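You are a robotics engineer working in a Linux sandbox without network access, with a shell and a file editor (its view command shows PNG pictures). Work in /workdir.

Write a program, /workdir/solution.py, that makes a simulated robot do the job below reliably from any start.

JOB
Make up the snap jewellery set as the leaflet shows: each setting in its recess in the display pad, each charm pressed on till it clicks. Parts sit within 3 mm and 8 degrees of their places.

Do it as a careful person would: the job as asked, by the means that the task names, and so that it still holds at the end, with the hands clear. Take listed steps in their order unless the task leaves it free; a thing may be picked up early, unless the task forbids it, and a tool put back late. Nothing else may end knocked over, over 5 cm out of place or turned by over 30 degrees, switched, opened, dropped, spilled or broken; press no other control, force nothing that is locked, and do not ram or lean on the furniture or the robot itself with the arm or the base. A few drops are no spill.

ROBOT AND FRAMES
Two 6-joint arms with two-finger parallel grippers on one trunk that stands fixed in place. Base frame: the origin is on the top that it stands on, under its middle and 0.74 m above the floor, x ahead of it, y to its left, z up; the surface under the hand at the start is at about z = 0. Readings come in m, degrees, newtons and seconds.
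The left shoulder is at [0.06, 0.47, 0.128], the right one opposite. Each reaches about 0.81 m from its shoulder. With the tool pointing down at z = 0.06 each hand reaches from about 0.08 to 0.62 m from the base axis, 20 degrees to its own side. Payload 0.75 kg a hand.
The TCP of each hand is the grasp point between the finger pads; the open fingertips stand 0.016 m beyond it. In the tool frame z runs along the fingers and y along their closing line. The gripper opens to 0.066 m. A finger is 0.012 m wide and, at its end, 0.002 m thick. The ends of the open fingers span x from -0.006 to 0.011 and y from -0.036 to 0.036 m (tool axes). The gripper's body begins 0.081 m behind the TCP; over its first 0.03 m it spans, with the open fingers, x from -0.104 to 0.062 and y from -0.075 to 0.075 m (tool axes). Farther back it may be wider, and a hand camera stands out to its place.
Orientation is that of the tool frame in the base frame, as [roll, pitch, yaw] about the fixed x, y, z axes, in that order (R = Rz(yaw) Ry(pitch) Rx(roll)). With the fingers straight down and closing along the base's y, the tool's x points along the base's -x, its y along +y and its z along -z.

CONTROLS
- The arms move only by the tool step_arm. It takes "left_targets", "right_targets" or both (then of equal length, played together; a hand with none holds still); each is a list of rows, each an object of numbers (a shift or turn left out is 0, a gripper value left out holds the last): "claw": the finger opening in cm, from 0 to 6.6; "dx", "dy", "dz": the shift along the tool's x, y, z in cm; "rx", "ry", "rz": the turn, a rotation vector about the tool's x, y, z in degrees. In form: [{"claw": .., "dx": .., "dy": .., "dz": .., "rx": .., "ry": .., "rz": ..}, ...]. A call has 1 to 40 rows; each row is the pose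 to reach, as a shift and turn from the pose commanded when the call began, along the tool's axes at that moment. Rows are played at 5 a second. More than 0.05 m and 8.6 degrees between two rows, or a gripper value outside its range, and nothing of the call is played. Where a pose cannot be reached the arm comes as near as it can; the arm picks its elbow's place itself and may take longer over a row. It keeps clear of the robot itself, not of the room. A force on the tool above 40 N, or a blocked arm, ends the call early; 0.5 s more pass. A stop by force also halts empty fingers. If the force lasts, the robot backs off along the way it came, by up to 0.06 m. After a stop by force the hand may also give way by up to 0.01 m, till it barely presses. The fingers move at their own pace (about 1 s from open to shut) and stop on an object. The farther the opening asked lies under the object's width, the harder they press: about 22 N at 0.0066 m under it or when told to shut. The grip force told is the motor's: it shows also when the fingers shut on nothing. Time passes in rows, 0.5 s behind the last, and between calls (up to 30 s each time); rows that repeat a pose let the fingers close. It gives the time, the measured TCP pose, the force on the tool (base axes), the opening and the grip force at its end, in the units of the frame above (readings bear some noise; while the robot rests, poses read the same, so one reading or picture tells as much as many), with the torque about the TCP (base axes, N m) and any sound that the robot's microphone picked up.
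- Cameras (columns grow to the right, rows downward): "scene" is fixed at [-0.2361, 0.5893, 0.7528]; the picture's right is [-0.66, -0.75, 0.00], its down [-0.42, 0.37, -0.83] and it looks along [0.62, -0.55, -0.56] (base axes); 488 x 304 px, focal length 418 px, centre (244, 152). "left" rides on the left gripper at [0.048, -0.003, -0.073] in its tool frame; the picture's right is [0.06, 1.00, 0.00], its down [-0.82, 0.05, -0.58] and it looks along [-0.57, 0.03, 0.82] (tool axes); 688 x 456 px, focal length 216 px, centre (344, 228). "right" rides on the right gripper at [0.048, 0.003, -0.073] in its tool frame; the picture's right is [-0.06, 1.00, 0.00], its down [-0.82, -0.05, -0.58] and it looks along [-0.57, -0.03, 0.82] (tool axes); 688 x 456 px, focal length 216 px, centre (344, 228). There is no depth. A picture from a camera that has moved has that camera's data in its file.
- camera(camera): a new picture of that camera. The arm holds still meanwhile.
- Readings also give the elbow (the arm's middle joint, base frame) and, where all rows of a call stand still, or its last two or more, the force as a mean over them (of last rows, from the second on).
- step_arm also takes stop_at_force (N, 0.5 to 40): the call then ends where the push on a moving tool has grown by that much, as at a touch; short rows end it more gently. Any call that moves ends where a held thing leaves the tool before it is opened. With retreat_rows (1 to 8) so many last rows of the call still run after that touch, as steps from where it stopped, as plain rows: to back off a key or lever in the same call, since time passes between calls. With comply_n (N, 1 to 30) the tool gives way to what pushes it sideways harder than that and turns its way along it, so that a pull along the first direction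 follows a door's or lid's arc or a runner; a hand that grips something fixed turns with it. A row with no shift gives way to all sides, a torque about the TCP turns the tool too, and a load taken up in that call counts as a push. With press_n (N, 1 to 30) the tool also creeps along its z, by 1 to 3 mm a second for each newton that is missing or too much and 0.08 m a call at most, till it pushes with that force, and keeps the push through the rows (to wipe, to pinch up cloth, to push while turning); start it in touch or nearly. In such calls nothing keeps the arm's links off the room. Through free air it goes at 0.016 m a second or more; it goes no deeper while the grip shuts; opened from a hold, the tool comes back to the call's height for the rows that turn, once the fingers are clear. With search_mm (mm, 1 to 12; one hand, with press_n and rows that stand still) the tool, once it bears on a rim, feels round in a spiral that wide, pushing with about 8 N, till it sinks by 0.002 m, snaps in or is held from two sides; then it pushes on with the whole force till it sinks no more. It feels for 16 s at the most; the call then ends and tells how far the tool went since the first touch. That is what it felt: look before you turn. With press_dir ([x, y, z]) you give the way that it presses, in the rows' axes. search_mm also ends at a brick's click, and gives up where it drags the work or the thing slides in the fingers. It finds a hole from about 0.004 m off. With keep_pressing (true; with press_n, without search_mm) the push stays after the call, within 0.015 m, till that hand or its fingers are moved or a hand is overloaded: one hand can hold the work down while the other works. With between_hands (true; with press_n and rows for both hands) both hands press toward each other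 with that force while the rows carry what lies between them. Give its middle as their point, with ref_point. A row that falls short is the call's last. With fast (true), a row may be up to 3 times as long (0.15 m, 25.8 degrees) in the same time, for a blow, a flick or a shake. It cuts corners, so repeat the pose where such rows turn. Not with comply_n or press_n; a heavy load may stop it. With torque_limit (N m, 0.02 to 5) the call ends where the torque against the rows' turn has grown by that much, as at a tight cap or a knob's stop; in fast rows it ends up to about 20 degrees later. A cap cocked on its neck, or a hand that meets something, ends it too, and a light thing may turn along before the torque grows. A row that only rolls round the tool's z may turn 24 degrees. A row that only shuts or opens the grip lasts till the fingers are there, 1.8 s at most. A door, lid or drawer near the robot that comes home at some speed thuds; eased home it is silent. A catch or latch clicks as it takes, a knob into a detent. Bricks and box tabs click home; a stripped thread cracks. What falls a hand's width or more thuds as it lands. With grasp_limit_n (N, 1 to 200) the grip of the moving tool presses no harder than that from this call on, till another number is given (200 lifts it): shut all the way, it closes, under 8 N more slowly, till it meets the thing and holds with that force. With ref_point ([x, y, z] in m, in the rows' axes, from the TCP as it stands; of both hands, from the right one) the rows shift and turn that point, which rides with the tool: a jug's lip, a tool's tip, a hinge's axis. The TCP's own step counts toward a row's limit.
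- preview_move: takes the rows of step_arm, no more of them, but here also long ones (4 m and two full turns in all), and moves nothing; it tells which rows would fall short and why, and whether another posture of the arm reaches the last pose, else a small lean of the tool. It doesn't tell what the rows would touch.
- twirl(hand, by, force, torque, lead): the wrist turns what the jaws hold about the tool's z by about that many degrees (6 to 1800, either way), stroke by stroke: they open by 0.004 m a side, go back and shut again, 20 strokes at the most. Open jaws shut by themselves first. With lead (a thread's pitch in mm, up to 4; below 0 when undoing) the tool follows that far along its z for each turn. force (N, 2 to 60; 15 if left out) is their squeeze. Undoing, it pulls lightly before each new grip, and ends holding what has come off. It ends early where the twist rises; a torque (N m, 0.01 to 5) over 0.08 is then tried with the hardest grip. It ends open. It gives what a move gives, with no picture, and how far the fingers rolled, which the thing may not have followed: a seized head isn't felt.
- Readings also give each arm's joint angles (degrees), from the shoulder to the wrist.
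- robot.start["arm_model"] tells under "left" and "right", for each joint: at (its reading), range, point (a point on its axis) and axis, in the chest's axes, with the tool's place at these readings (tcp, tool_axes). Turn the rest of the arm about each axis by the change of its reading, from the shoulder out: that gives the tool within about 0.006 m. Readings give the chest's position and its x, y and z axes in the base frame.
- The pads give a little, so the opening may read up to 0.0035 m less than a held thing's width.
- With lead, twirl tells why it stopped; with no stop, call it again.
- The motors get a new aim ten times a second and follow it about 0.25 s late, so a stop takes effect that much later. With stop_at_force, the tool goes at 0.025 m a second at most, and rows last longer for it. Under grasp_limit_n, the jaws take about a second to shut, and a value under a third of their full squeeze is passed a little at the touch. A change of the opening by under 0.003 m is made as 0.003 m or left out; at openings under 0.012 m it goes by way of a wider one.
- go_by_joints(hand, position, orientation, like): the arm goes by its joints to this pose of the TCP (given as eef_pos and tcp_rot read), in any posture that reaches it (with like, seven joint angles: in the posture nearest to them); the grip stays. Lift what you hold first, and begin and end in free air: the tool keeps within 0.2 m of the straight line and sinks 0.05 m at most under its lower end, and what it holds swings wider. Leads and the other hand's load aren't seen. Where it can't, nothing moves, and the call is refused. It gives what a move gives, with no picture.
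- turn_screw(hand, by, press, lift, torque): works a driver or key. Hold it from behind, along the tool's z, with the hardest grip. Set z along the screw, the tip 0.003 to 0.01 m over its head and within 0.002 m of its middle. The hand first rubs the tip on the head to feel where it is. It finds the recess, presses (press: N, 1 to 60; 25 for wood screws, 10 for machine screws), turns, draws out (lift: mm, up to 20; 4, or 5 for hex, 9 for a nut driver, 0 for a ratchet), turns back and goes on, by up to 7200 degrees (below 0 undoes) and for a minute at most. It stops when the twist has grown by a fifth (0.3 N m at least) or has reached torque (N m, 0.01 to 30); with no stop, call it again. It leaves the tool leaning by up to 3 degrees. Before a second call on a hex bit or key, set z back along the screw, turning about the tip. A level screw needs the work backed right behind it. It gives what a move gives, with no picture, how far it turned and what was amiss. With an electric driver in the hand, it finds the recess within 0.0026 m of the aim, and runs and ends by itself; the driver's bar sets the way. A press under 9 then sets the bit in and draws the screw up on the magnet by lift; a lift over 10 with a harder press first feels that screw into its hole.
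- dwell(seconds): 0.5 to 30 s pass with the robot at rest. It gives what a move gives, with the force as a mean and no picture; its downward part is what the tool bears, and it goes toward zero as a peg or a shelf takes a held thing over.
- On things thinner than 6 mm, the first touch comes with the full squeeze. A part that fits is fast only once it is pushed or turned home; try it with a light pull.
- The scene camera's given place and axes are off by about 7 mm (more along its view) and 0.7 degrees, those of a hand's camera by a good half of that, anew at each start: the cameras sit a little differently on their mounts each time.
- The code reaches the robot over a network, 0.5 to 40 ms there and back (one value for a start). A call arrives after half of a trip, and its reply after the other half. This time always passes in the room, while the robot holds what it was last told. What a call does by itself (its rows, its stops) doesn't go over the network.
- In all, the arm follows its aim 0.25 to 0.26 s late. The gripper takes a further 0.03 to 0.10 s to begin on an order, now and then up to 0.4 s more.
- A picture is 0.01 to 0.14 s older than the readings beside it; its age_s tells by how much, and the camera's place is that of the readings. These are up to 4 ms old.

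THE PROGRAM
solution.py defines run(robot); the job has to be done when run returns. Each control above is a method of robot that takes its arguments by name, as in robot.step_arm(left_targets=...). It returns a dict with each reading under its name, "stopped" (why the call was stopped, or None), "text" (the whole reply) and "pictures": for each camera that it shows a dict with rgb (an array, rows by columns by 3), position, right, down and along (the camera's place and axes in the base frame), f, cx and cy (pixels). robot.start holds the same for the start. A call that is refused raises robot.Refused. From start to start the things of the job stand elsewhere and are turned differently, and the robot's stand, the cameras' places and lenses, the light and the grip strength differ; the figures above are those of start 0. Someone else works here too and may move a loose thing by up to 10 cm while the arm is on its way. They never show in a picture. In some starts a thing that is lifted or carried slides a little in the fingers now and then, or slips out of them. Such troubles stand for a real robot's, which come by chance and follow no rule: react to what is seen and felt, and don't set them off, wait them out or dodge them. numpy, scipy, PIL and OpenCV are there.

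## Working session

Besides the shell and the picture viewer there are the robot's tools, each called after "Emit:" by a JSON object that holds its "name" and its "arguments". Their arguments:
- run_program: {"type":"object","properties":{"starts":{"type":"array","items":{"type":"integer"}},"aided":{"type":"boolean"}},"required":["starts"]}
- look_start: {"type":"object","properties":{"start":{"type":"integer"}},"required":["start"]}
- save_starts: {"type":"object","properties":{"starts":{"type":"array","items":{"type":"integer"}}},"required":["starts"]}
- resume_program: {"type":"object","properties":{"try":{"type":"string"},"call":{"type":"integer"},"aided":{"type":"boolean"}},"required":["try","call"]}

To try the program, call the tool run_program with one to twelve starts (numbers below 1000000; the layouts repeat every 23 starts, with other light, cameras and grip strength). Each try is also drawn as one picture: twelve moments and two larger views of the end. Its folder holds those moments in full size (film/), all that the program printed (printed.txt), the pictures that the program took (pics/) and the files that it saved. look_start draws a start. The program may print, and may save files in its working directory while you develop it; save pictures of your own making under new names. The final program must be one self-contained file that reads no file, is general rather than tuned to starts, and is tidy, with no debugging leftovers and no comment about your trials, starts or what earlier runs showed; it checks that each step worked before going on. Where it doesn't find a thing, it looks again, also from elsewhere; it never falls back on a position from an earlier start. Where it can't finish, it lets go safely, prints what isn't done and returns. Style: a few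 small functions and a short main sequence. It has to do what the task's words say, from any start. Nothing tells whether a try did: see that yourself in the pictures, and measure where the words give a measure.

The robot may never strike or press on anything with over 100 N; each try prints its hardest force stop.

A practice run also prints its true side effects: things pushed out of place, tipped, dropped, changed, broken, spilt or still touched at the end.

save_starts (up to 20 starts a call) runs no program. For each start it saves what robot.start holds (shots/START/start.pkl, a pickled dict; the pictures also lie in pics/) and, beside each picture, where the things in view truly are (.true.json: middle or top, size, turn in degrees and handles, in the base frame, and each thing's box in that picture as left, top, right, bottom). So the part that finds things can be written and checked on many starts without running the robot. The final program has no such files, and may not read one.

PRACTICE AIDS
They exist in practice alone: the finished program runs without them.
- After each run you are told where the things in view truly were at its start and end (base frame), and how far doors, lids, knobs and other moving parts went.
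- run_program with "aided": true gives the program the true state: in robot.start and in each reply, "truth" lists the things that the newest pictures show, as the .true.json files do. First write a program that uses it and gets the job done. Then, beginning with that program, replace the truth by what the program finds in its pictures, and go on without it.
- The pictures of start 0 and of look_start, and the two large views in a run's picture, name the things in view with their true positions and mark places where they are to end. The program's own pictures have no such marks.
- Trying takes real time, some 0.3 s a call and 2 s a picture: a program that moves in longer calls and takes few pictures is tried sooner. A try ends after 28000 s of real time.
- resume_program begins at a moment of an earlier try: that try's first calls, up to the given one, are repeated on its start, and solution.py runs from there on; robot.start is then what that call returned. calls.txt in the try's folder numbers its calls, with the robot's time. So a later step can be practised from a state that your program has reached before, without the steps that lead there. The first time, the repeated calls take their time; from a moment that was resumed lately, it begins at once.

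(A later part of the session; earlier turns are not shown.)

View /workdir/v/a.png

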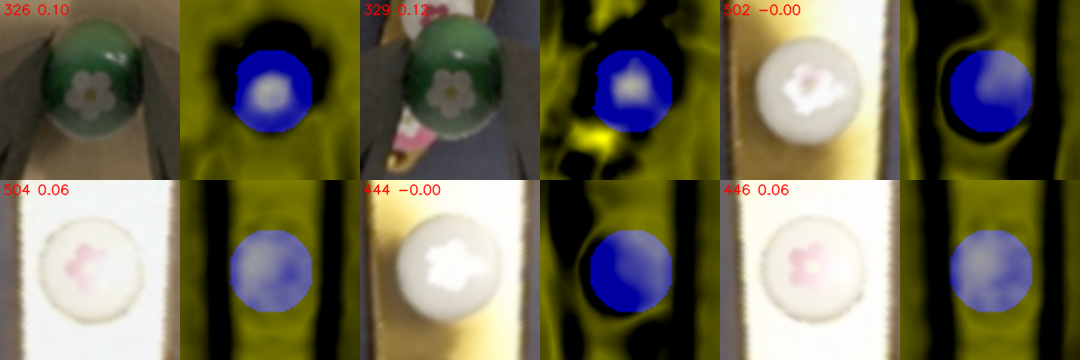

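```bash
cd /workdir && wc -l src/*.py && cat src/a_base.py src/b_arm.py
```

```text
   86 src/a_base.py
  225 src/b_arm.py
  102 src/c_view.py
  158 src/d_pad.py
   37 src/dev.py
   61 src/e_room.py
  158 src/f_find.py
  116 src/g_bench.py
  127 src/h_move.py
  147 src/i_pick.py
  239 src/j_job.py
 1456 total
"""Make up the snap jewellery set: five settings into the display pad, twelve charms on top."""
import copy
import itertools
from collections import namedtuple

import cv2
import numpy as np
from scipy.ndimage import gaussian_filter1d
from scipy.spatial.transform import Rotation

MM = 0.001
DEG = np.pi / 180


class Mishap(Exception):
    """A step did not work out, so the part has to be found and tried again."""


# ---------------------------------------------------------------- geometry

def frame(shift=(0, 0, 0), turn=(0, 0, 0)):
    """A 4x4 pose from a shift and a rotation vector."""
    pose = np.eye(4)
    pose[:3, :3] = cv2.Rodrigues(np.array(turn, float))[0]
    pose[:3, 3] = shift
    return pose


def flat(x, y, z=0.0, yaw=0.0):
    return frame((x, y, z), (0, 0, yaw))


def from_axes(position, axes):
    pose = frame(position)
    pose[:3, :3] = Rotation.from_matrix(np.transpose(axes)).as_matrix()
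    return pose


def inverse(pose):
    return np.linalg.inv(pose)


def apply(pose, points):
    return np.asarray(points) @ pose[:3, :3].T + pose[:3, 3]


def turn_of(pose):
    return Rotation.from_matrix(pose[:3, :3]).as_rotvec()


def yaw_of(pose):
    return np.arctan2(pose[1, 0], pose[0, 0])


def wrap(angle):
    return (angle + np.pi) % (2 * np.pi) - np.pi


def norm(vectors):
    return np.linalg.norm(vectors, axis=-1)


def raised(pose, height):
    return frame((0, 0, height)) @ pose


def level(pose, height):
    return flat(pose[0, 3], pose[1, 3], height, yaw_of(pose))


def tool_pose(point, heading, lean=0.0, side=0.0):
    """Fingers down at a point, the camera facing `heading`, the fingers leant toward it."""
    return flat(*point, heading) @ frame(turn=(side, 0, 0)) @ frame(turn=(0, np.pi - lean, 0))


def robust_fit(residuals, x, spread, scale):
    """Least squares that discounts residuals above `scale`, with a prior of `spread` about zero."""
    for _ in range(4):
        r = residuals(x)
        slopes = np.stack([residuals(x + 1e-6 * unit) - r for unit in np.eye(len(x))]) / 1e-6
        weighted = slopes / (1 + (r / scale) ** 2)
        x = x - np.linalg.solve(weighted @ slopes.T + np.diag(spread ** -2.0),
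                                weighted @ r + x / spread ** 2)
    return x


# ---------------------------------------------------------------- the arms

JOINTS = [0, 1, 3, 4, 5, 6]
OPEN = 0.066
PADS = np.array([3, 0, 16.9]) * MM  # the middle of the fingertips' ends, in the tool frame
STIFFNESS = np.array([1, 2, 1.5, 1, 1, 1])  # of the joints, relative to each other
# How far joint zeros (6), camera mount (shift, turn) and arm base (shift, turn) may be off.
ERROR_SPREAD = np.r_[[2 * DEG] * 6, 2 * MM, 2 * MM, 8 * MM, [0.3 * DEG] * 3,
                     0.03, 0.03, 0.01, [0.5 * DEG] * 3]


class Arm:
    """One arm: its kinematics, its measured errors, and moves that allow for sag and friction."""

    def __init__(self, robot, side):
        self.robot, self.side = robot, side
        start, model = robot.start, robot.start["arm_model"][side]
        chest = from_axes(start["chest position"], start["chest axes"])
        axes = np.array(model["axis"])[JOINTS] @ chest[:3, :3].T
        self.axes = axes / norm(axes)[:, None]
        self.pivots = apply(chest, model["point"])[JOINTS]
        self.home = np.radians(model["at"])[JOINTS]
        self.limits = np.radians(model["range"])[JOINTS]
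        self.tool = chest @ from_axes(model["tcp"], model["tool_axes"])
        self.errors, self.calibrated = np.zeros(len(ERROR_SPREAD)), False
        self.q, self.load, self.snapped = self.home, None, False
        self.read(start)
        self.mount = inverse(self.chain(self.q)[0]) @ camera_pose(start["pictures"][side])
        self.aim, self.anchored = self.q - self.softness(self.q)[0], False

    def chain(self, q):
        """The tool's pose and Jacobian at joint readings q, as the robot reckons them."""
        pose, axes, pivots = np.eye(4), [], []
        for axis, pivot, angle in zip(self.axes, self.pivots, q - self.home):
            axes.append(pose[:3, :3] @ axis)
            pivots.append(apply(pose, pivot))
            step = frame(turn=axis * angle)
            step[:3, 3] = pivot - step[:3, :3] @ pivot
            pose = pose @ step
        pose = pose @ self.tool
        return pose, np.c_[np.cross(axes, pose[:3, 3] - pivots), axes].T

    def unchain(self, goal, q):
        """The joint readings near q that give the pose `goal`, or None."""
        for _ in range(25):
            pose, jacobian = self.chain(q)
            miss = np.r_[goal[:3, 3] - pose[:3, 3], turn_of(goal @ inverse(pose))]
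            if norm(miss) < 1e-6:
                return q
            step = np.linalg.solve(jacobian.T @ jacobian + 1e-7 * np.eye(6), jacobian.T @ miss)
            q = q + step * min(1, 0.6 / np.abs(step).max())
        return None

    def base(self):
        return frame(self.errors[12:15], self.errors[15:])

    def tcp(self, q=None):
        """Where the tool truly is at joint readings q."""
        return self.base() @ self.chain((self.q if q is None else q) + self.errors[:6])[0]

    def eye(self):
        """The camera's true pose in the tool frame."""
        return self.mount @ frame(self.errors[6:9], self.errors[9:12])

    def solve(self, pose, stretch=0.597):
        """The joint readings (elbow up, wrist bent down) that truly give `pose`, or None."""
        goal = inverse(self.base()) @ pose
        wrist = apply(goal, (0, 0, -0.2)) - self.pivots[1]
        if not 0.2 < norm(wrist) < stretch:
            return None
        bearing = np.arctan2(wrist[1], wrist[0])
        roll = wrap(bearing - yaw_of(goal) - np.pi)
        q = self.unchain(goal, np.array([bearing, 0.3, 1.5, 0, 1.3, roll]))
        if q is None:
            return None
        q = q - self.errors[:6]
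        inside = (q > self.limits[:, 0] + 4 * DEG) & (q < self.limits[:, 1] - 4 * DEG)
        return q if inside.all() and q[4] > 12 * DEG and abs(q[3]) < 80 * DEG else None

    def read(self, reply):
        pose = frame(reply[self.side + "_eef_pos"])
        pose[:3, :3] = Rotation.from_euler("xyz", reply[self.side + "_tcp_rot"], True).as_matrix()
        rough = np.radians(reply[self.side + "_joint angles"])[JOINTS]
        fine = self.unchain(pose, rough)
        self.q = rough if fine is None else fine
        self.width = reply[self.side + "_grip_width"]
        self.push = reply[self.side + "_contact_force"][2]
        self.snapped |= any(sound in str(reply.get("heard")) for sound in ("snap", "click"))

    def softness(self, q):
        """How far each joint sags at q, and how far its aim must lead it to make it move."""
        load = norm(apply(self.chain(q)[0], (0, 0, -0.2))[:2] - self.pivots[1, :2])
        return (np.array([0, 2.5 * load - 0.1, 0.5, 0, 0, 0]) * DEG,
                np.array([0.22, 1.35 * load, 0.45, 0.15, 0.13, 0.3]) * DEG)

    def anchor(self):
        """In free air, command the pose that the arm is in, so that its aim is known exactly."""
        self.aim = self.q - self.softness(self.q)[0]
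        pose = self.chain(self.aim)[0]
        angles = Rotation.from_matrix(pose[:3, :3]).as_euler("xyz", True)
        self.read(self.robot.go_by_joints(
            hand=self.side, position=pose[:3, 3].tolist(), orientation=angles.tolist(),
            like=np.insert(np.degrees(self.aim), 2, 0).tolist()))
        self.anchored = True

    def rows(self, aims, claw=None):
        origin, rows = inverse(self.chain(self.aim)[0]), []
        for aim in aims:
            step = origin @ self.chain(aim)[0]
            values = np.r_[step[:3, 3] * 100, np.degrees(turn_of(step))].tolist()
            rows.append(dict(zip(("dx", "dy", "dz", "rx", "ry", "rz"), values)))
            if claw is not None:
                rows[-1]["claw"] = float(min(claw, OPEN) * 100)
        return {self.side + "_targets": rows}

    def play(self, aims, claw=None):
        """Run the motors through a list of joint aims."""
        reply = self.robot.step_arm(**self.rows(aims, claw))
        self.aim = aims[-1]
        self.read(reply)
        if reply["stopped"]:
            self.aim, self.anchored = self.q - self.softness(self.q)[0], False
            raise Mishap("the move was stopped: " + reply["stopped"])

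    def move(self, *path, claw=None, pace=0.04):
        """Go through postures, at most `pace` metres a row, and come to rest at the last."""
        corners = [self.aim]
        for here, goal in zip((self.q, *path), path):
            sag, lead = self.softness(goal)
            corners.append(goal - sag + lead * np.clip((goal - here) / (0.2 * DEG), -1, 1))
        way = np.vstack([np.linspace(a, b, 6, endpoint=False) for a, b in zip(corners, corners[1:])]
                        + [corners[-1]])
        poses = [self.chain(q)[0] for q in way]
        steps = [inverse(a) @ b for a, b in zip(poses, poses[1:])]
        time = np.cumsum([0] + [max(norm(s[:3, 3]) / pace, norm(turn_of(s)) / (8 * DEG), 1e-6)
                                for s in steps])
        ticks = np.linspace(0, time[-1], int(time[-1]) + 2)[1:]
        aims = list(np.transpose([np.interp(ticks, time, joint) for joint in way.T]))
        aims += [corners[-1]] * 2
        for first in range(0, len(aims), 40):
            self.play(aims[first:first + 40], claw)

    def grip(self, claw):
        """Let the joints rest where they are, then set the fingers."""
        rest = self.q - self.softness(self.q)[0]
        self.play([rest])
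        self.play([rest] * 3, claw)

    def landing(self, point):
        """The posture that brings the TCP to `point` by the shoulder and two wrist joints alone."""
        q, free = self.q.copy(), [1, 3, 4]
        for _ in range(3):
            jacobian = self.base()[:3, :3] @ self.chain(q + self.errors[:6])[1][:3]
            q[free] += np.linalg.solve(jacobian[:, free], point - self.tcp(q)[:3, 3])
        return q

    def line_up(self, pose, height, tolerance, span=0.0, claw=None):
        """Stand `height` above a pose so that lowering the shoulder alone lands on it.

        The joints stick and slip, so the wrist, whose slips are the shortest, is sent back
        and brought up again until it happens to rest within `tolerance`, which also holds
        for points that lie `span` to the side of the tool.
        """
        above = self.solve(pose)
        if above is None:
            raise Mishap("the place is out of reach")
        above[1] += height / self.chain(above)[1][2, 1]
        self.move(above, claw=claw, pace=0.015)
        sag, lead = self.softness(self.q)
        rest = self.q - sag
        for _ in range(8):
            landing = self.landing(pose[:3, 3])
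            miss = (landing - self.q) * (0, 0, 0, 1, 1, 0)
            miss[5] = turn_of(inverse(self.tcp(landing)) @ pose)[2]
            way = np.sign(miss) * (np.abs(miss) * (0, 0, 0, 0.2, 0.2, span) > tolerance)
            if not way.any():
                break
            rest[3:] = (self.q + miss * np.abs(way))[3:]
            aim = rest + way * lead
            back = aim - way * np.maximum(np.abs(miss), 1.0 * DEG)
            self.play([back, back, aim, aim])

    def lower(self, point, push=0.0):
        """Move the shoulder alone till the TCP is at `point`, aiming `push` metres deeper still."""
        sag, lead = self.softness(self.q)
        aim, turn = self.q - sag, self.landing(point - (0, 0, push))[1] - self.q[1]
        aim[1] += turn + np.sign(turn) * lead[1]
        self.play(list(np.linspace(self.q - sag, aim, 6)[1:]) + [aim] * 2)

    def land(self, point, tolerance):
        """Come down to a point in free air; the shoulder moves in jerks, so it may take tries."""
        push = 0.0
        for attempt in range(8):
            if attempt:
                self.lower(point, -8 * MM)
            self.lower(point, push)
            height = self.tcp()[2, 3] - point[2]
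            trace("   land", round(push / MM, 1), round(height / MM, 1), self.push)
            if abs(height) < tolerance * (1 + attempt / 8):
                return
            push = np.clip(push + 0.6 * height, -5 * MM, 3 * MM)
        if height > 3 * MM:
            raise Mishap("something is in the way of the fingers")

    def press(self, depth):
        """Aim `depth` deeper, sharing it among the joints so that the push stays vertical."""
        jacobian = self.chain(self.q)[1]
        give = jacobian[2] / STIFFNESS
        aim = self.aim - give * depth / (jacobian[2] @ give)
        self.play([(self.aim + aim) / 2, aim, aim, aim])

    def wiggle(self, radius):
        """Keep up the push and feel round in a circle with the wrist."""
        angles = np.linspace(0, 2.25 * np.pi, 10)
        circle = np.outer(np.cos(angles), np.eye(6)[3]) + np.outer(np.sin(angles), np.eye(6)[4])
        circle[:, 5] = 0.5 * np.sin(2 * angles)
        self.play(list(self.aim + circle * radius / 0.2) + [self.aim] * 2)

    def look(self):
        picture = self.robot.camera(camera=self.side)["pictures"][self.side]
        fine = self.unchain(camera_pose(picture) @ inverse(self.mount), self.q)
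        self.q = self.q if fine is None else fine
        return View(self, picture)
```

```bash
cd /workdir && cat src/c_view.py src/d_pad.py src/e_room.py
```

```text
# ---------------------------------------------------------------- pictures

# The outline of a finger, in the tool frame, from its inner face.
FINGER = np.array([(-22, 3, -55), (-8.9, 1.9, -8), (-1.7, 0.3, 16.5), (8.7, 0.3, 16.5),
                   (13.5, 11.2, -8), (18, 30, -30), (18, 150, -30), (-22, 150, -55)]) * MM


def camera_pose(picture):
    return from_axes(picture["position"], [picture[k] for k in ("right", "down", "along")])


class View:
    """A hand camera's picture, with the arm's posture at the time."""

    def __init__(self, arm, picture):
        self.arm, self.q, self.width = arm, arm.q, arm.width
        self.tone = cv2.GaussianBlur(np.log(np.float32(picture["rgb"]) + 20), (0, 0), 0.6)
        self.f, self.centre = picture["f"], np.array([picture["cx"], picture["cy"]]) - 0.5
        self.place()

    def place(self):
        """Work out the camera's pose and what the fingers hide, from the arm's known errors."""
        self.tcp = self.arm.tcp(self.q)
        self.pose = self.tcp @ self.arm.eye()
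        free = np.zeros(self.tone.shape[:2], np.uint8)
        free[1:3 * len(free) // 4, 1:-1] = 1
        for side in (-1, 1):
            finger = (FINGER + (0, self.width / 2, 0)) * (1, side, 1)
            cv2.fillPoly(free, [self.project(apply(self.tcp, finger)).round().astype(np.int32)], 0)
        self.free = cv2.erode(free, np.ones((7, 7))).astype(np.float32)

    def without(self, things):
        """This view with the places where these parts show left out."""
        view = copy.copy(self)
        view.free = self.free.copy()
        for thing in things:
            body = np.vstack([apply(thing.pose, 1.1 * thing.shape.points + (0, 0, height))
                              for height in (0, PLATE + STUD)])
            cv2.fillConvexPoly(view.free, cv2.convexHull(self.project(body).astype(np.int32)), 0)
        return view

    def project(self, points, pose=None):
        pose = self.pose if pose is None else pose
        local = (points - pose[:3, 3]) @ pose[:3, :3]
        return local[..., :2] / np.maximum(local[..., 2:], 1e-3) * self.f + self.centre

    def sees(self, points):
        return sample(self.free, self.project(points)) > 0.5

    def profiles(self, pose, points, tangents, offsets):
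        """Colour slopes across a model's edges, at pixel offsets from where they would show."""
        pixels = self.project(apply(pose, points))
        along = self.project(apply(pose, points + 1e-4 * tangents)) - pixels
        along /= norm(along)[:, None] + 1e-12
        across = along[:, ::-1] * (-1, 1)
        spots = pixels[:, None] + offsets[:, None] * across[:, None]
        slopes = sum(sample(self.tone, spots + k * along[:, None] + across[:, None] / 2)
                     - sample(self.tone, spots + k * along[:, None] - across[:, None] / 2)
                     for k in (-1, 0, 1)) / 3
        return pixels, across, slopes

    def edges(self, model, pose, reach):
        """Find a model's edges within `reach` pixels: model points, their pixels and normals."""
        points, tangents, colours = model(apply(inverse(pose), self.pose[:3, 3]))
        seen = self.sees(apply(pose, points))
        offsets = np.arange(-reach, reach + 0.1, 0.5)
        pixels, across, slopes = self.profiles(pose, points, tangents, offsets)
        strength = np.einsum("nkc,nc->nk", slopes, colours)
        best = 1 + np.argmax((strength * np.exp(-0.5 * (offsets / reach) ** 2))[:, 1:-1], 1)
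        before, peak, after = (strength[np.arange(len(best)), best + k] for k in (-1, 0, 1))
        shift = offsets[best] + 0.25 * (before - after) / np.minimum(before + after - 2 * peak, -1e-6)
        good = seen & (peak > 0.035) & (peak >= before) & (peak >= after)
        return points[good], (pixels + shift[:, None] * across)[good], across[good], seen.sum()

    def misses(self, edges, pose, camera=None):
        """How many pixels the found edges lie from those of the model at `pose`."""
        points, pixels, across, _ = edges
        return ((self.project(apply(pose, points), camera) - pixels) * across).sum(1)


def sample(image, pixels):
    """The image's values at an array of pixel positions; zero outside it."""
    grid = np.clip(pixels, -9, 9999).astype(np.float32)
    grid = grid.reshape(-1, grid.shape[-2] if grid.ndim > 1 else 1, 2)
    return cv2.remap(image, grid, None, cv2.INTER_LINEAR).reshape(pixels.shape[:-1] + image.shape[2:])


def refine(views, model, pose, spread, reaches):
    """Fit a model's pose to its edges; returns it with the count and share of edges that agree."""
    change = np.zeros(6)
    for reach in reaches:
        found = [view.edges(model, pose @ frame(change[:3], change[3:]), reach) for view in views]

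        def misses(x):
            moved = pose @ frame(x[:3], x[3:])
            return np.concatenate([view.misses(e, moved) for view, e in zip(views, found)])
        change = robust_fit(misses, change, np.asarray(spread, float), reach / 5)
    pixels_per_mm = views[0].f * MM / norm(views[0].pose[:3, 3] - pose[:3, 3])
    count = (np.abs(misses(change)) < max(0.8, 0.6 * pixels_per_mm)).sum()
    return pose @ frame(change[:3], change[3:]), count, count / max(sum(e[3] for e in found), 1)


# ---------------------------------------------------------------- shapes

def hull(*circles):
    """Points and outward normals round the hull of circles (x, y, radius in mm, anticlockwise)."""
    circles = np.array(circles, float)
    ahead = np.roll(circles, -1, 0)
    gaps = ahead - circles
    sides = np.arctan2(gaps[:, 1], gaps[:, 0]) - np.arccos(-gaps[:, 2] / norm(gaps[:, :2]))
    rim = []
    for circle, following, begin, end in zip(circles, ahead, np.roll(sides, 1), sides):
        sweep = (end - begin) % (2 * np.pi)
        rim += [(*circle, begin + t * sweep) for t in spaced(sweep * circle[2])]
        rim += [(*(circle + t * (following - circle)), end)
                for t in spaced(norm(following[:2] - circle[:2]))]
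    x, y, radius, angle = np.transpose(rim)
    normals = np.c_[np.cos(angle), np.sin(angle), 0 * x]
    return (np.c_[x, y, 0 * x] + radius[:, None] * normals) * MM, normals


def spaced(length):
    count = int(round(length / 2.5))
    return (np.arange(count) + 0.5) / max(count, 1)


def mirrored(*circles):
    """A symmetric outline, from circles whose hull gives its half with positive y."""
    points, normals = hull(*circles)
    keep = (points[:, 1] > 0) & (normals[:, 1] > -0.6)
    return tuple(np.vstack([half[keep], half[keep] * (1, -1, 1)]) for half in (points, normals))


Shape = namedtuple("Shape", "points normals studs grips")
# In mm; a setting's x runs from its round end toward its point. `studs` are in the leaflet's
# order. `grips` (x, y, turn, width) are where the fingers may take the part, the best first.
SETTINGS = {
    "slide": Shape(*mirrored((0, 0, 14), (101, 0, 3), (78, 0, 13)),
                   [(0, 0), (26, 0), (52, 0), (78, 0)],
                   [(x, 0, 0, 28 - x / 39) for x in (41, 26, 56, 12, 70, 2)]),
    "pendant": Shape(*mirrored((0, 0, 14.5), (69.7, 0, 5.1), (52, 0, 12.5)),
                     [(52, 0), (26, 0), (0, 0)], [(x, 0, 0, 29 - x / 13) for x in (27, 14, 42, 2)]),
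    "heart": Shape(*mirrored((0, 14.5, 14.4), (39, 0, 3), (25, 0, 13)),
                   [(0, -14.5), (0, 14.5), (25, 0)],
                   [(6.9, -3.9, -33, 53.3), (6.9, 3.9, 33, 53.3), (0, 0, 0, 57.8)]),
    "earring": Shape(*mirrored((0, 0, 13), (20.9, 0, 5)), [(0, 0)],
                     [(0, 0, 0, 26), (0, 0, 20, 26), (0, 0, -20, 26), (6.5, 0, 90, 39)]),
}
CHARM = Shape(*hull((0.01, 0, 9), (0, 0, 9)), [], [(0, 0, turn, 18) for turn in range(0, 180, 15)])
PLATE, STUD, CHARM_TOP = 8 * MM, 4 * MM, 11.7 * MM
FELT, RECESS_DEPTH, RECESS_PLAY = 18 * MM, 3 * MM, 0.8 * MM
FELT_EDGE = hull((79.9, 109.9, 0), (-79.9, 109.9, 0), (-79.9, -109.9, 0), (79.9, -109.9, 0))

# The leaflet, in its order: each setting, its recess on the pad, and the colours of its charms.
Recess = namedtuple("Recess", "kind place colours")
LEAFLET = [
    Recess("slide", flat(52.2 * MM, 6.85 * MM, 0, -np.pi / 2), ("pink", "white", "blue", "pink")),
    Recess("pendant", flat(-52.85 * MM, -2.15 * MM), ("pink", "white", "green")),
    Recess("heart", flat(50.2 * MM, 70 * MM, 0, np.pi), ("blue", "green", "white")),
    Recess("earring", flat(-45.85 * MM, 60 * MM), ("yellow",)),
    Recess("earring", flat(-45.8 * MM, -64.3 * MM), ("yellow",)),
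]
# First every setting goes into its recess, then every charm onto its stud.
Step = namedtuple("Step", "kind recess stud")
STEPS = [Step(recess.kind, number, None) for number, recess in enumerate(LEAFLET)] + [
    Step(colour, number, stud) for number, recess in enumerate(LEAFLET)
    for colour, stud in zip(recess.colours, SETTINGS[recess.kind].studs)]


def contours(shape):
    """Points and tangents of the lines that show on a setting: round its top and its studs."""
    lines = [(shape.points + shape.normals * out * MM + (0, 0, z * MM), shape.normals)
             for out, z in ((-1, 9.2), (0, 8.2))]
    ring = np.array([(np.cos(a), np.sin(a), 0) for a in np.arange(12) * np.pi / 6])
    lines += [((ring * radius + (x, y, z)) * MM, ring)
              for x, y in shape.studs for radius, z in ((1.65, 13.2), (2.65, 11.5))]
    points, normals = (np.vstack(column) for column in zip(*lines))
    return points, np.cross((0, 0, 1), normals)


def pad_model(recesses):
    """The pad's edges as seen from an eye: points, tangents and the colour change across them."""
    bands = [(*FELT_EDGE, 0.43 * MM, -0.2 * MM, (0.7, 0, -0.7))]
    for kind, place, _ in recesses:
        points, normals = SETTINGS[kind][:2]
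        bands.append((apply(place, points + RECESS_PLAY * normals), normals @ place[:3, :3].T,
                      -2.2 * MM, -0.37 * MM, (-0.6, -0.6, -0.6)))

    def model(eye):
        parts = []
        for points, normals, far_height, near_height, colour in bands:
            far = ((eye - points) * normals).sum(1) < 0
            lift = np.where(far, far_height, near_height)[:, None] * np.array([0, 0, 1])
            parts.append((points + lift, np.cross((0, 0, 1), normals),
                          np.tile(colour, (len(points), 1))))
        return tuple(np.vstack(column) for column in zip(*parts))
    return model


def fingers_model(eye):
    """The edges of the open fingers' ends, which show dark against whatever is behind them."""
    points, tangents = [], []
    for side in (-1, 1):
        corners = (FINGER[1:5] + (0, OPEN / 2, 0)) * (1, side, 1)
        for begin, end in zip(corners, corners[1:]):
            points += [begin + t * (end - begin) for t in np.linspace(0.15, 0.85, 60)]
            tangents += [(begin - end) * side / norm(end - begin)] * 60
    return np.array(points), np.array(tangents), np.full((len(points), 3), 0.6)


# ---------------------------------------------------------------- calibration

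def table_grid(low, high, step, height):
    x, y = np.meshgrid(np.arange(low[0], high[0], step), np.arange(low[1], high[1], step),
                       indexing="ij")
    return np.stack([x, y, np.full_like(x, height)], -1)


def find_pad(view, model, near):
    """Search the picture round `near` for the dark blue felt; returns its pose and the fit."""
    step = 3 * MM
    grid = table_grid(near[:2, 3] - 0.3, near[:2, 3] + 0.3, step, FELT)
    tone = sample(view.tone, view.project(grid))
    blue = np.clip((tone[..., 2] - tone[..., 0]) * 8, -1, 1) * view.sees(grid)
    patch = table_grid((-0.165, -0.165), (0.166, 0.166), step, 0)
    guesses = []
    for yaw in yaw_of(near) + np.arange(-30, 31, 5) * DEG:
        beyond = (np.abs(apply(flat(0, 0, 0, -yaw), patch))[..., :2] - (0.08, 0.11)).max(-1)
        kernel = np.where(beyond < 0, 1, np.where(beyond < 0.025, -1, 0)).astype(np.float32)
        score = cv2.filter2D(blue, -1, kernel, borderType=cv2.BORDER_CONSTANT)
        guesses.append((score.max(), flat(*grid.reshape(-1, 3)[score.argmax()], yaw)))
    guesses.sort(key=lambda guess: -guess[0])
    fits = [refine([view], model, guess, [0.03] * 3 + [0.1] * 3, (14, 9, 6, 4, 2))
            for _, guess in guesses[:3]]
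    return max(fits, key=lambda fit: fit[1])


def sight_fingers(views):
    """The fingers' edges, from the mean of several pictures, in which nothing else stays put."""
    view = copy.copy(views[0])
    view.tone, view.free = np.mean([v.tone for v in views], 0), np.ones_like(view.free)
    return view, view.edges(fingers_model, view.tcp, 8), None


def fit_errors(arm, sightings):
    """Find the arm's errors from views, each with the edges found of the pad or the fingers."""
    def misses(errors):
        arm.errors = errors
        tools = [arm.tcp(view.q) for view, _, _ in sightings]
        return np.concatenate([view.misses(edges, tool if pad is None else pad, tool @ arm.eye())
                               for (view, edges, pad), tool in zip(sightings, tools)])
    errors = arm.errors
    for scale in (30, 5, 1):
        errors = robust_fit(misses, errors, ERROR_SPREAD / 4, scale)
    miss = np.median(np.abs(misses(errors)))
    for view, _, _ in sightings:
        view.place()
    return miss


# ---------------------------------------------------------------- room to move

SLOPE = frame(turn=(0, 36 * DEG, 0))  # of a leaflet's face
BOARD = SLOPE @ frame((0.15, 0, 0.165)), (0.15, 0.215, 0.165)  # a leaflet and what is behind it
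# Where the hand must not go, as boxes (pose, half sizes) measured from the pad: the strip in
# which the leaflet may stand, the walls, and the kit and leaflet of the next workplace.
FURNITURE = [
    (flat(0.12, 0) @ BOARD[0], (0.15, 0.35, 0.165)),
    (flat(0.87, 0), (0.5, 2, 2)),
    (flat(0, -0.957), (2, 0.5, 2)),
    (flat(-0.04, 0.347), (0.056, 0.058, 0.045)),
    (flat(0.063, 0.372), (0.012, 0.067, 0.045)),
    (flat(0.118, 0.43), (0.012, 0.042, 0.045)),
    (flat(0, 0.62), (0.17, 0.18, 0.07)),
    (flat(0.17, 0.562) @ BOARD[0], BOARD[1]),
]


def hand_points(width):
    """Points on the outside of the fingers, the gripper's body and the camera (tool frame)."""
    sections = ((3, 16.9, -3, 9), (5.5, 8, -6, 11), (8.5, 0, -8, 12), (15, -14, -14, 15),
                (23, -30, -21, 20), (27, -50, -27, 29))
    finger = [(x, width / 2 / MM + y, z) for thickness, z, back, front in sections
              for x in (back, (back + front) / 2, front) for y in (0, thickness)]
    body = [(-104, 35, -83), (-104, 35, -128), (-22, 75, -70), (22, 75, -70), (-30, 75, -105),
            (30, 75, -105), (62, 12, -75), (48, 12, -66), (45, 45, -200), (-45, 45, -200)]
    points = np.array(finger + body) * MM
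    return np.vstack([points, points * (1, -1, 1)])


def octagon(centre, apothem, height):
    return [(flat(centre[0], centre[1], 0, k * np.pi / 4), (apothem, 0.414 * apothem, height))
            for k in range(4)]


def robot_boxes(arms):
    """The robot's own stand and the feet of its arms."""
    base = arms[0].base()
    boxes = octagon(base[:, 3], 0.053, 0.04)
    boxes += [(base, (0.04, 0.04, 0.1)), (base @ flat(-0.04, 0), (0.065, 0.025, 1))]
    for arm in arms:
        centre = apply(base, arm.pivots[1])
        boxes += octagon(centre, 0.102, 0.015) + octagon(centre, 0.072, 0.08)
        boxes += octagon(centre, 0.055, 0.17)
    return boxes


def distances(points, boxes):
    """How far each point is from the nearest of the boxes; negative inside one."""
    least = np.ones(np.shape(points)[:-1])
    for pose, half in boxes:
        beyond = np.abs((points - pose[:3, 3]) @ pose[:3, :3]) - half
        least = np.minimum(least, norm(np.maximum(beyond, 0)) + np.minimum(beyond.max(-1), 0))
    return least


def clearance(poses, points, boxes):
    """How near the tool's points come to the boxes over several poses."""
    return distances(np.vstack([apply(pose, points) for pose in poses]), boxes).min()
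```

```bash
cd /workdir && cat src/f_find.py src/g_bench.py
```

```text
# ---------------------------------------------------------------- finding the parts

# Log colours become (red - green, blue - green, brightness); in these terms, how a charm's
# body differs from the flower printed on it.
TO_DYE = np.array([(1, 0, 0), (-1, -1, 0.4), (0, 1, 0)], np.float32)
DYES = {colour: np.float32(dye) / norm(np.float32(dye)) for colour, dye in {
    "pink": (0.42, 0.17, -0.21), "white": (-0.27, -0.02, 0.18), "blue": (-0.19, 0.32, -0.22),
    "green": (-0.33, -0.2, -0.13), "yellow": (0.09, -0.5, -0.07)}.items()}
AROUND = np.c_[np.cos(np.arange(8) * np.pi / 4), np.sin(np.arange(8) * np.pi / 4)]
# The panels printed on the leaflet: place across and up its face, half height (mm), darkness.
PANELS = [(-154, 69, 31, 2), (-52, 76, 26, 2), (51, 64, 27, 1), (149, 48, 35, 1),
          (-153, 200, 55, 1), (-49, 198, 27, 1), (55, 197, 26, 1), (158, 197, 26, 2)]
TIP_COST = 0.045 / MM  # one picture tells little of height and tilt, so they need good evidence


def fuse(views, grid, measure):
    """The mean of `measure` over top views on a grid, favouring steep and near cameras."""
    total, weights = 0, 1e-9
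    for view in views:
        sight = view.pose[:3, 3] - grid
        weight = (view.sees(grid) * sight[..., 2] ** 6 / norm(sight) ** 8).astype(np.float32)
        total = total + weight[..., None] * measure(sample(view.tone, view.project(grid)))
        weights = weights + weight
    return total / weights[..., None]


def edge_directions(top):
    """Per pixel, the doubled angle of the edge there as a vector, of length 1 if it is strong."""
    along_x, along_y = (cv2.Sobel(top, -1, *order, scale=1 / 8) for order in ((0, 1), (1, 0)))
    xx, yy, xy = ((a * b).sum(-1) for a, b in ((along_x,) * 2, (along_y,) * 2, (along_x, along_y)))
    return np.stack([xx - yy, 2 * xy], -1) / (xx + yy + 0.04 ** 2)[..., None]


def match_outline(directions, shape, step):
    """For each pixel, how well the outline fits with its origin there, and at which yaw."""
    margin = int(0.11 / step)
    padded = np.pad(directions, ((margin, margin), (margin, margin), (0, 0)))
    layers = [padded @ np.float32([np.cos(a), np.sin(a)]) for a in np.arange(12) * np.pi / 6]
    rows, columns = directions.shape[:2]
    best, best_yaw = np.zeros((2, rows, columns), np.float32)
    thin = slice(None, None, len(shape.points) // 45 + 1)
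    for yaw in np.arange(0, 2 * np.pi, 2.5 * MM / norm(shape.points).max()):
        cells = np.round(apply(flat(0, 0, 0, yaw), shape.points[thin]) / step).astype(int) + margin
        angles = np.arctan2(shape.normals[thin, 1], shape.normals[thin, 0]) + yaw
        score = np.zeros_like(best)
        for (i, j, _), layer in zip(cells, np.round(angles * 12 / np.pi).astype(int) % 12):
            score += layers[layer][i:i + rows, j:j + columns]
        score /= len(cells)
        best_yaw[score > best] = yaw
        np.maximum(best, score, out=best)
    return best, best_yaw


def flower_contrast(dye, step):
    """Per pixel, the dye at eight places round it, where a charm's body would be, less its own."""
    soft = cv2.GaussianBlur(dye, (0, 0), 0.6 * MM / step)
    middle = cv2.GaussianBlur(dye, (0, 0), 1.4 * MM / step)
    return np.stack([cv2.warpAffine(soft, np.c_[np.eye(2), way * 6.2 * MM / step], dye.shape[1::-1],
                                    borderMode=cv2.BORDER_REPLICATE) - middle for way in AROUND])


def flower_score(contrast, colour):
    """High where the contrast is that of this colour all the way round."""
    along, mean = np.sort(contrast @ DYES[colour], 0), contrast.mean(0)
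    return along[:4].mean(0) - norm(mean - along.mean(0)[..., None] * DYES[colour])


def peaks(score, least, count):
    """The indices of the highest local maxima."""
    found = np.argwhere((score >= cv2.dilate(score, np.ones((9, 9)))) & (score > least))
    return sorted(map(tuple, found), key=lambda index: -score[index])[:count]


def locate_charm(view, colour, pose, reach):
    """The pose of a charm within `reach` of `pose` and at its height, from its flower; or None."""
    step, half = 0.4 * MM, np.full(2, reach + 8 * MM)
    local = table_grid(-half, half, step, 0)
    grid = apply(pose, local + (0, 0, CHARM_TOP))
    dye = sample(view.tone, view.project(grid)) @ TO_DYE
    score = flower_score(flower_contrast(dye, step), colour) * (norm(local) < reach) * view.sees(grid)
    if score.max() < 0.06:
        return None
    middle, tint = local.reshape(-1, 3)[score.argmax()], dye @ DYES[colour]
    for _ in range(6):
        radius = norm(local - middle)
        petals = np.median(tint[radius < 3.2 * MM])
        body = np.median(tint[(radius > 5 * MM) & (radius < 6.5 * MM)])
        weight = np.clip(2.5 * (body - tint) / max(body - petals, 0.05) - 0.75, 0, 1)
        weight = np.where(radius < 2 * MM, 1, weight) * np.clip((5.6 * MM - radius) / MM, 0, 1)
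        middle = np.average(local.reshape(-1, 3), 0, weight.ravel())
    return pose @ frame(middle)


def locate_setting(view, shape, pose, pivot, reaches):
    """Shift and turn a setting about `pivot` till its lines lie on ridges of contrast.

    `reaches` limit the search along x, y and the line of sight, and about x, y and z.
    Returns the pose, or None if its outline or its studs do not show.
    """
    points, tangents = contours(shape)
    sight = apply(inverse(pivot), view.pose[:3, 3])
    levers = np.abs(apply(inverse(pivot) @ pose, points)).max(0)
    units = np.diag([1, 1, 1, 2 / levers[1], 2 / levers[0], 1 / levers.max()])
    units[2, :3] = 2 * sight / sight[2]
    change, seen = np.zeros(6), view.sees(apply(pose, points))

    def moved(x):
        return pivot @ frame(x[:3], x[3:]) @ inverse(pivot) @ pose
    if seen.mean() < 0.25:
        return None
    points, tangents = points[seen], tangents[seen]
    wide = np.ceil(np.array(reaches) / np.diag(units) / (0.7 * MM)).astype(int)
    first = wide * (1, 1, 0, 0, 0, 1) if np.prod(2 * wide + 1) > 20000 else wide
    for step, counts in [(0.7 * MM, first)] + [(s * MM, np.minimum(2 * wide, 2))
                                               for s in (0.6, 0.4, 0.25, 0.15)]:
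        grid = np.array(list(itertools.product(*[range(-c, c + 1) for c in counts])))
        margin = int(3 * counts.max() * step * view.f / norm(sight)) + 6
        pixels, across, slopes = view.profiles(moved(change), points, tangents,
                                               np.arange(-margin, margin + 0.1, 0.25))
        ridges = norm(slopes) / (gaussian_filter1d(norm(slopes), 8, axis=1) + 0.03)
        shifts = [((view.project(apply(moved(change + step * unit), points)) - pixels)
                   * across).sum(1) for unit in units]
        cells = np.clip(np.round((grid @ shifts + margin) * 4), 0, 8 * margin).astype(int)
        hits = ridges[np.arange(len(points)), cells]
        tipped = (np.abs(change + step * grid @ units) / np.diag(units))[:, 2:5].sum(1)
        scores = hits.mean(1) - TIP_COST * tipped
        weights = np.exp((scores - scores.max()) / 0.004)
        change += step * (weights @ grid / weights.sum()) @ units
    best, studs = hits[scores.argmax()], points[:, 2] > PLATE + STUD / 2
    there = best[~studs].mean() > 1 and (studs.sum() < 12 or best[studs].mean() > 0.7)
    trace("      fit", round(best[~studs].mean(), 2), round(best[studs].sum() / max(studs.sum(), 1), 2), round(seen.mean(), 2))
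    return moved(change) if there else None


def locate_leaflet(view, near):
    """The middle of the leaflet's foot, from the pattern of its panels; or None."""
    y, height = (a.ravel() for a in np.meshgrid(np.arange(-204, 205, 12), np.arange(6, 250, 12)))
    face = apply(SLOPE, np.c_[0 * y, y, height] * MM)
    shade = sum(-dark * (np.abs(y - panel_y) < 42) * (np.abs(height - middle) < half)
                for panel_y, middle, half, dark in PANELS)

    def likeness(points):
        pixels = view.project(points)
        seen = sample(view.free, pixels)
        count = seen.sum(1, keepdims=True) + 1e-6
        a, b = (seen * (v - (seen * v).sum(1, keepdims=True) / count)
                for v in (sample(view.tone, pixels)[..., 1], shade))
        return (a * b).sum(1) / (norm(a) * norm(b) + 1) * np.sqrt(count[:, 0] / len(shade))
    for reach, step in (((0.1, 0.2), 0.012), ((0.012, 0.012), 0.003)):
        spots, fits = table_grid(-np.array(reach), np.add(reach, 1e-6), step, 0).reshape(-1, 1, 3), []
        for yaw in np.arange(-5, 6) * step / 0.25:
            scores = likeness(apply(near, spots + apply(flat(0, 0, 0, yaw), face)))
            fits.append((scores.max(), near @ flat(*spots[scores.argmax(), 0], yaw)))
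        score, near = max(fits, key=lambda fit: fit[0])
    trace("   leaflet", round(score, 2), near[:2, 3].round(3), round(yaw_of(near) / DEG, 1))
    return near if score > 0.42 else None


# ---------------------------------------------------------------- what lies where

# How far to search for a setting: along x, y and the line of sight, and about x, y and z.
LYING = (8 * MM, 8 * MM, 0, 0, 0, 6 * DEG)
ON_RECESS = (6 * MM, 6 * MM, 2 * MM, 6 * DEG, 6 * DEG, 6 * DEG)
IN_RECESS = (2 * MM, 2 * MM, 0, 0, 0, 2 * DEG)
IN_HAND = (10 * MM, 0, 4 * MM, 0, 12 * DEG, 0)


class Thing:
    """A setting or a charm (known by its colour), with the pose of its underside."""

    def __init__(self, kind, pose):
        self.kind, self.pose, self.shape = kind, pose, SETTINGS.get(kind, CHARM)
        self.held, self.width = None, None  # its pose in the tool frame and its width there

    def rim(self):
        return apply(self.pose, self.shape.points)

    def middle(self):
        return self.rim().mean(0)

    def box(self):
        height = CHARM_TOP if self.shape is CHARM else PLATE + STUD / 4
        low, high = self.shape.points.min(0), self.shape.points.max(0) + (0, 0, height)
        return self.pose @ frame((low + high) / 2), (high - low) / 2

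    def sight(self, view, reaches=LYING, pivot=None):
        """Correct its pose from a picture; False if it does not show near there."""
        if self.shape is CHARM:
            pose = locate_charm(view, self.kind, self.pose, 7 * MM)
        else:
            if pivot is None:
                pivot = self.pose @ frame(self.shape.points.mean(0) + (0, 0, PLATE))
            pose = locate_setting(view, self.shape, self.pose, pivot, reaches)
        self.pose = self.pose if pose is None else pose
        return pose is not None


class Bench:
    """The pad, the furniture round it, the loose parts and the steps that are done."""

    def __init__(self, pad, arms):
        self.pad, self.floor = pad, raised(pad, -FELT)
        self.furniture = [(self.floor @ pose, half) for pose, half in FURNITURE] + robot_boxes(arms)
        self.loose, self.done, self.trouble_spot = [], {}, pad[:3, 3]

    def to_do(self):
        return [step for step in STEPS if step not in self.done]

    def mounted(self, charms_only=False):
        return [thing for step, thing in self.done.items() if step.stud or not charms_only]

    def pad_edges(self):
        return pad_model([LEAFLET[step.recess] for step in self.to_do() if not step.stud])

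    def missing(self, kind):
        """How many parts of this kind have yet to be found."""
        return sum(s.kind == kind for s in self.to_do()) - sum(t.kind == kind for t in self.loose)

    def boxes(self, but=()):
        """Everything that the hand must not touch, the bench top aside."""
        return (self.furniture + [(self.pad @ frame((0, 0, -FELT / 2)), (0.0865, 0.1165, FELT / 2))]
                + [thing.box() for thing in self.loose + self.mounted() if thing not in but])

    def move_pad(self, pose):
        for thing in self.mounted():
            thing.pose = pose @ inverse(self.pad) @ thing.pose
        self.pad = pose

    def sight_leaflet(self, view):
        foot = locate_leaflet(view, self.floor @ flat(0.16, 0))
        if foot is not None:
            self.furniture[0] = foot @ BOARD[0], BOARD[1]

    def surface(self, points):
        """The points moved up or down onto the bench top, the pad's felt or a seated setting."""
        on_pad = (np.abs(apply(inverse(self.pad), points)[..., :2]) < (0.086, 0.116)).all(-1)
        points = np.concatenate([points[..., :2], FELT * on_pad[..., None]], -1)
        on_setting = distances(points, [thing.box() for thing in self.mounted()]) < 0
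        points[on_setting, 2] += PLATE - RECESS_DEPTH
        return points

    def confirm(self, thing, views):
        """Whether a part shows by itself in one of the nearest views that nothing blocks."""
        top = thing.middle() + (0, 0, CHARM_TOP)
        clear = [view for view in views if view.sees(top[None])[0]
                 and distances(np.linspace(top, view.pose[:3, 3], 30), self.furniture).min() > 0]
        clear.sort(key=lambda view: norm(view.pose[:3, 3] - top))
        return any(thing.sight(view) for view in clear[:3])

    def scan(self, views, low, high):
        """Find anew the loose parts that lie between two corners."""
        step = 1.4 * MM
        grid = self.surface(table_grid(low - 0.05, high + 0.05, step, 0))
        self.loose = [thing for thing in self.loose if (thing.middle()[:2] < low).any()
                      or (thing.middle()[:2] > high).any()]
        known = self.furniture + [thing.box() for thing in self.loose + self.mounted()]
        free = distances(grid + (0, 0, 5 * MM), known) > 2 * MM
        directions = fuse(views, grid + (0, 0, PLATE), edge_directions).astype(np.float32)
        contrast = flower_contrast(fuse(views, grid + (0, 0, CHARM_TOP), lambda t: t @ TO_DYE), step)
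        for kind in filter(self.missing, [*SETTINGS, *DYES]):
            if kind in SETTINGS:
                score, yaw = match_outline(directions * free[..., None], SETTINGS[kind], step)
            else:
                score, yaw = flower_score(contrast, kind), np.zeros(free.shape)
            for index in peaks(score * free, 0.6 if kind in SETTINGS else 0.12, 12):
                thing = Thing(kind, flat(*grid[index], yaw[index]))
                if self.missing(kind) and free[index] and self.confirm(thing, views):
                    cells = ((thing.rim() - grid[0, 0])[:, 1::-1] / step).round().astype(np.int32)
                    inside = cv2.fillConvexPoly(np.zeros(free.shape, np.uint8), cv2.convexHull(cells), 1)
                    free[cv2.dilate(inside, np.ones((5, 5))) > 0] = False
                    self.loose.append(thing)
                    trace("   found", thing.kind, thing.pose[:3, 3].round(3), round(float(score[index]), 2))
```

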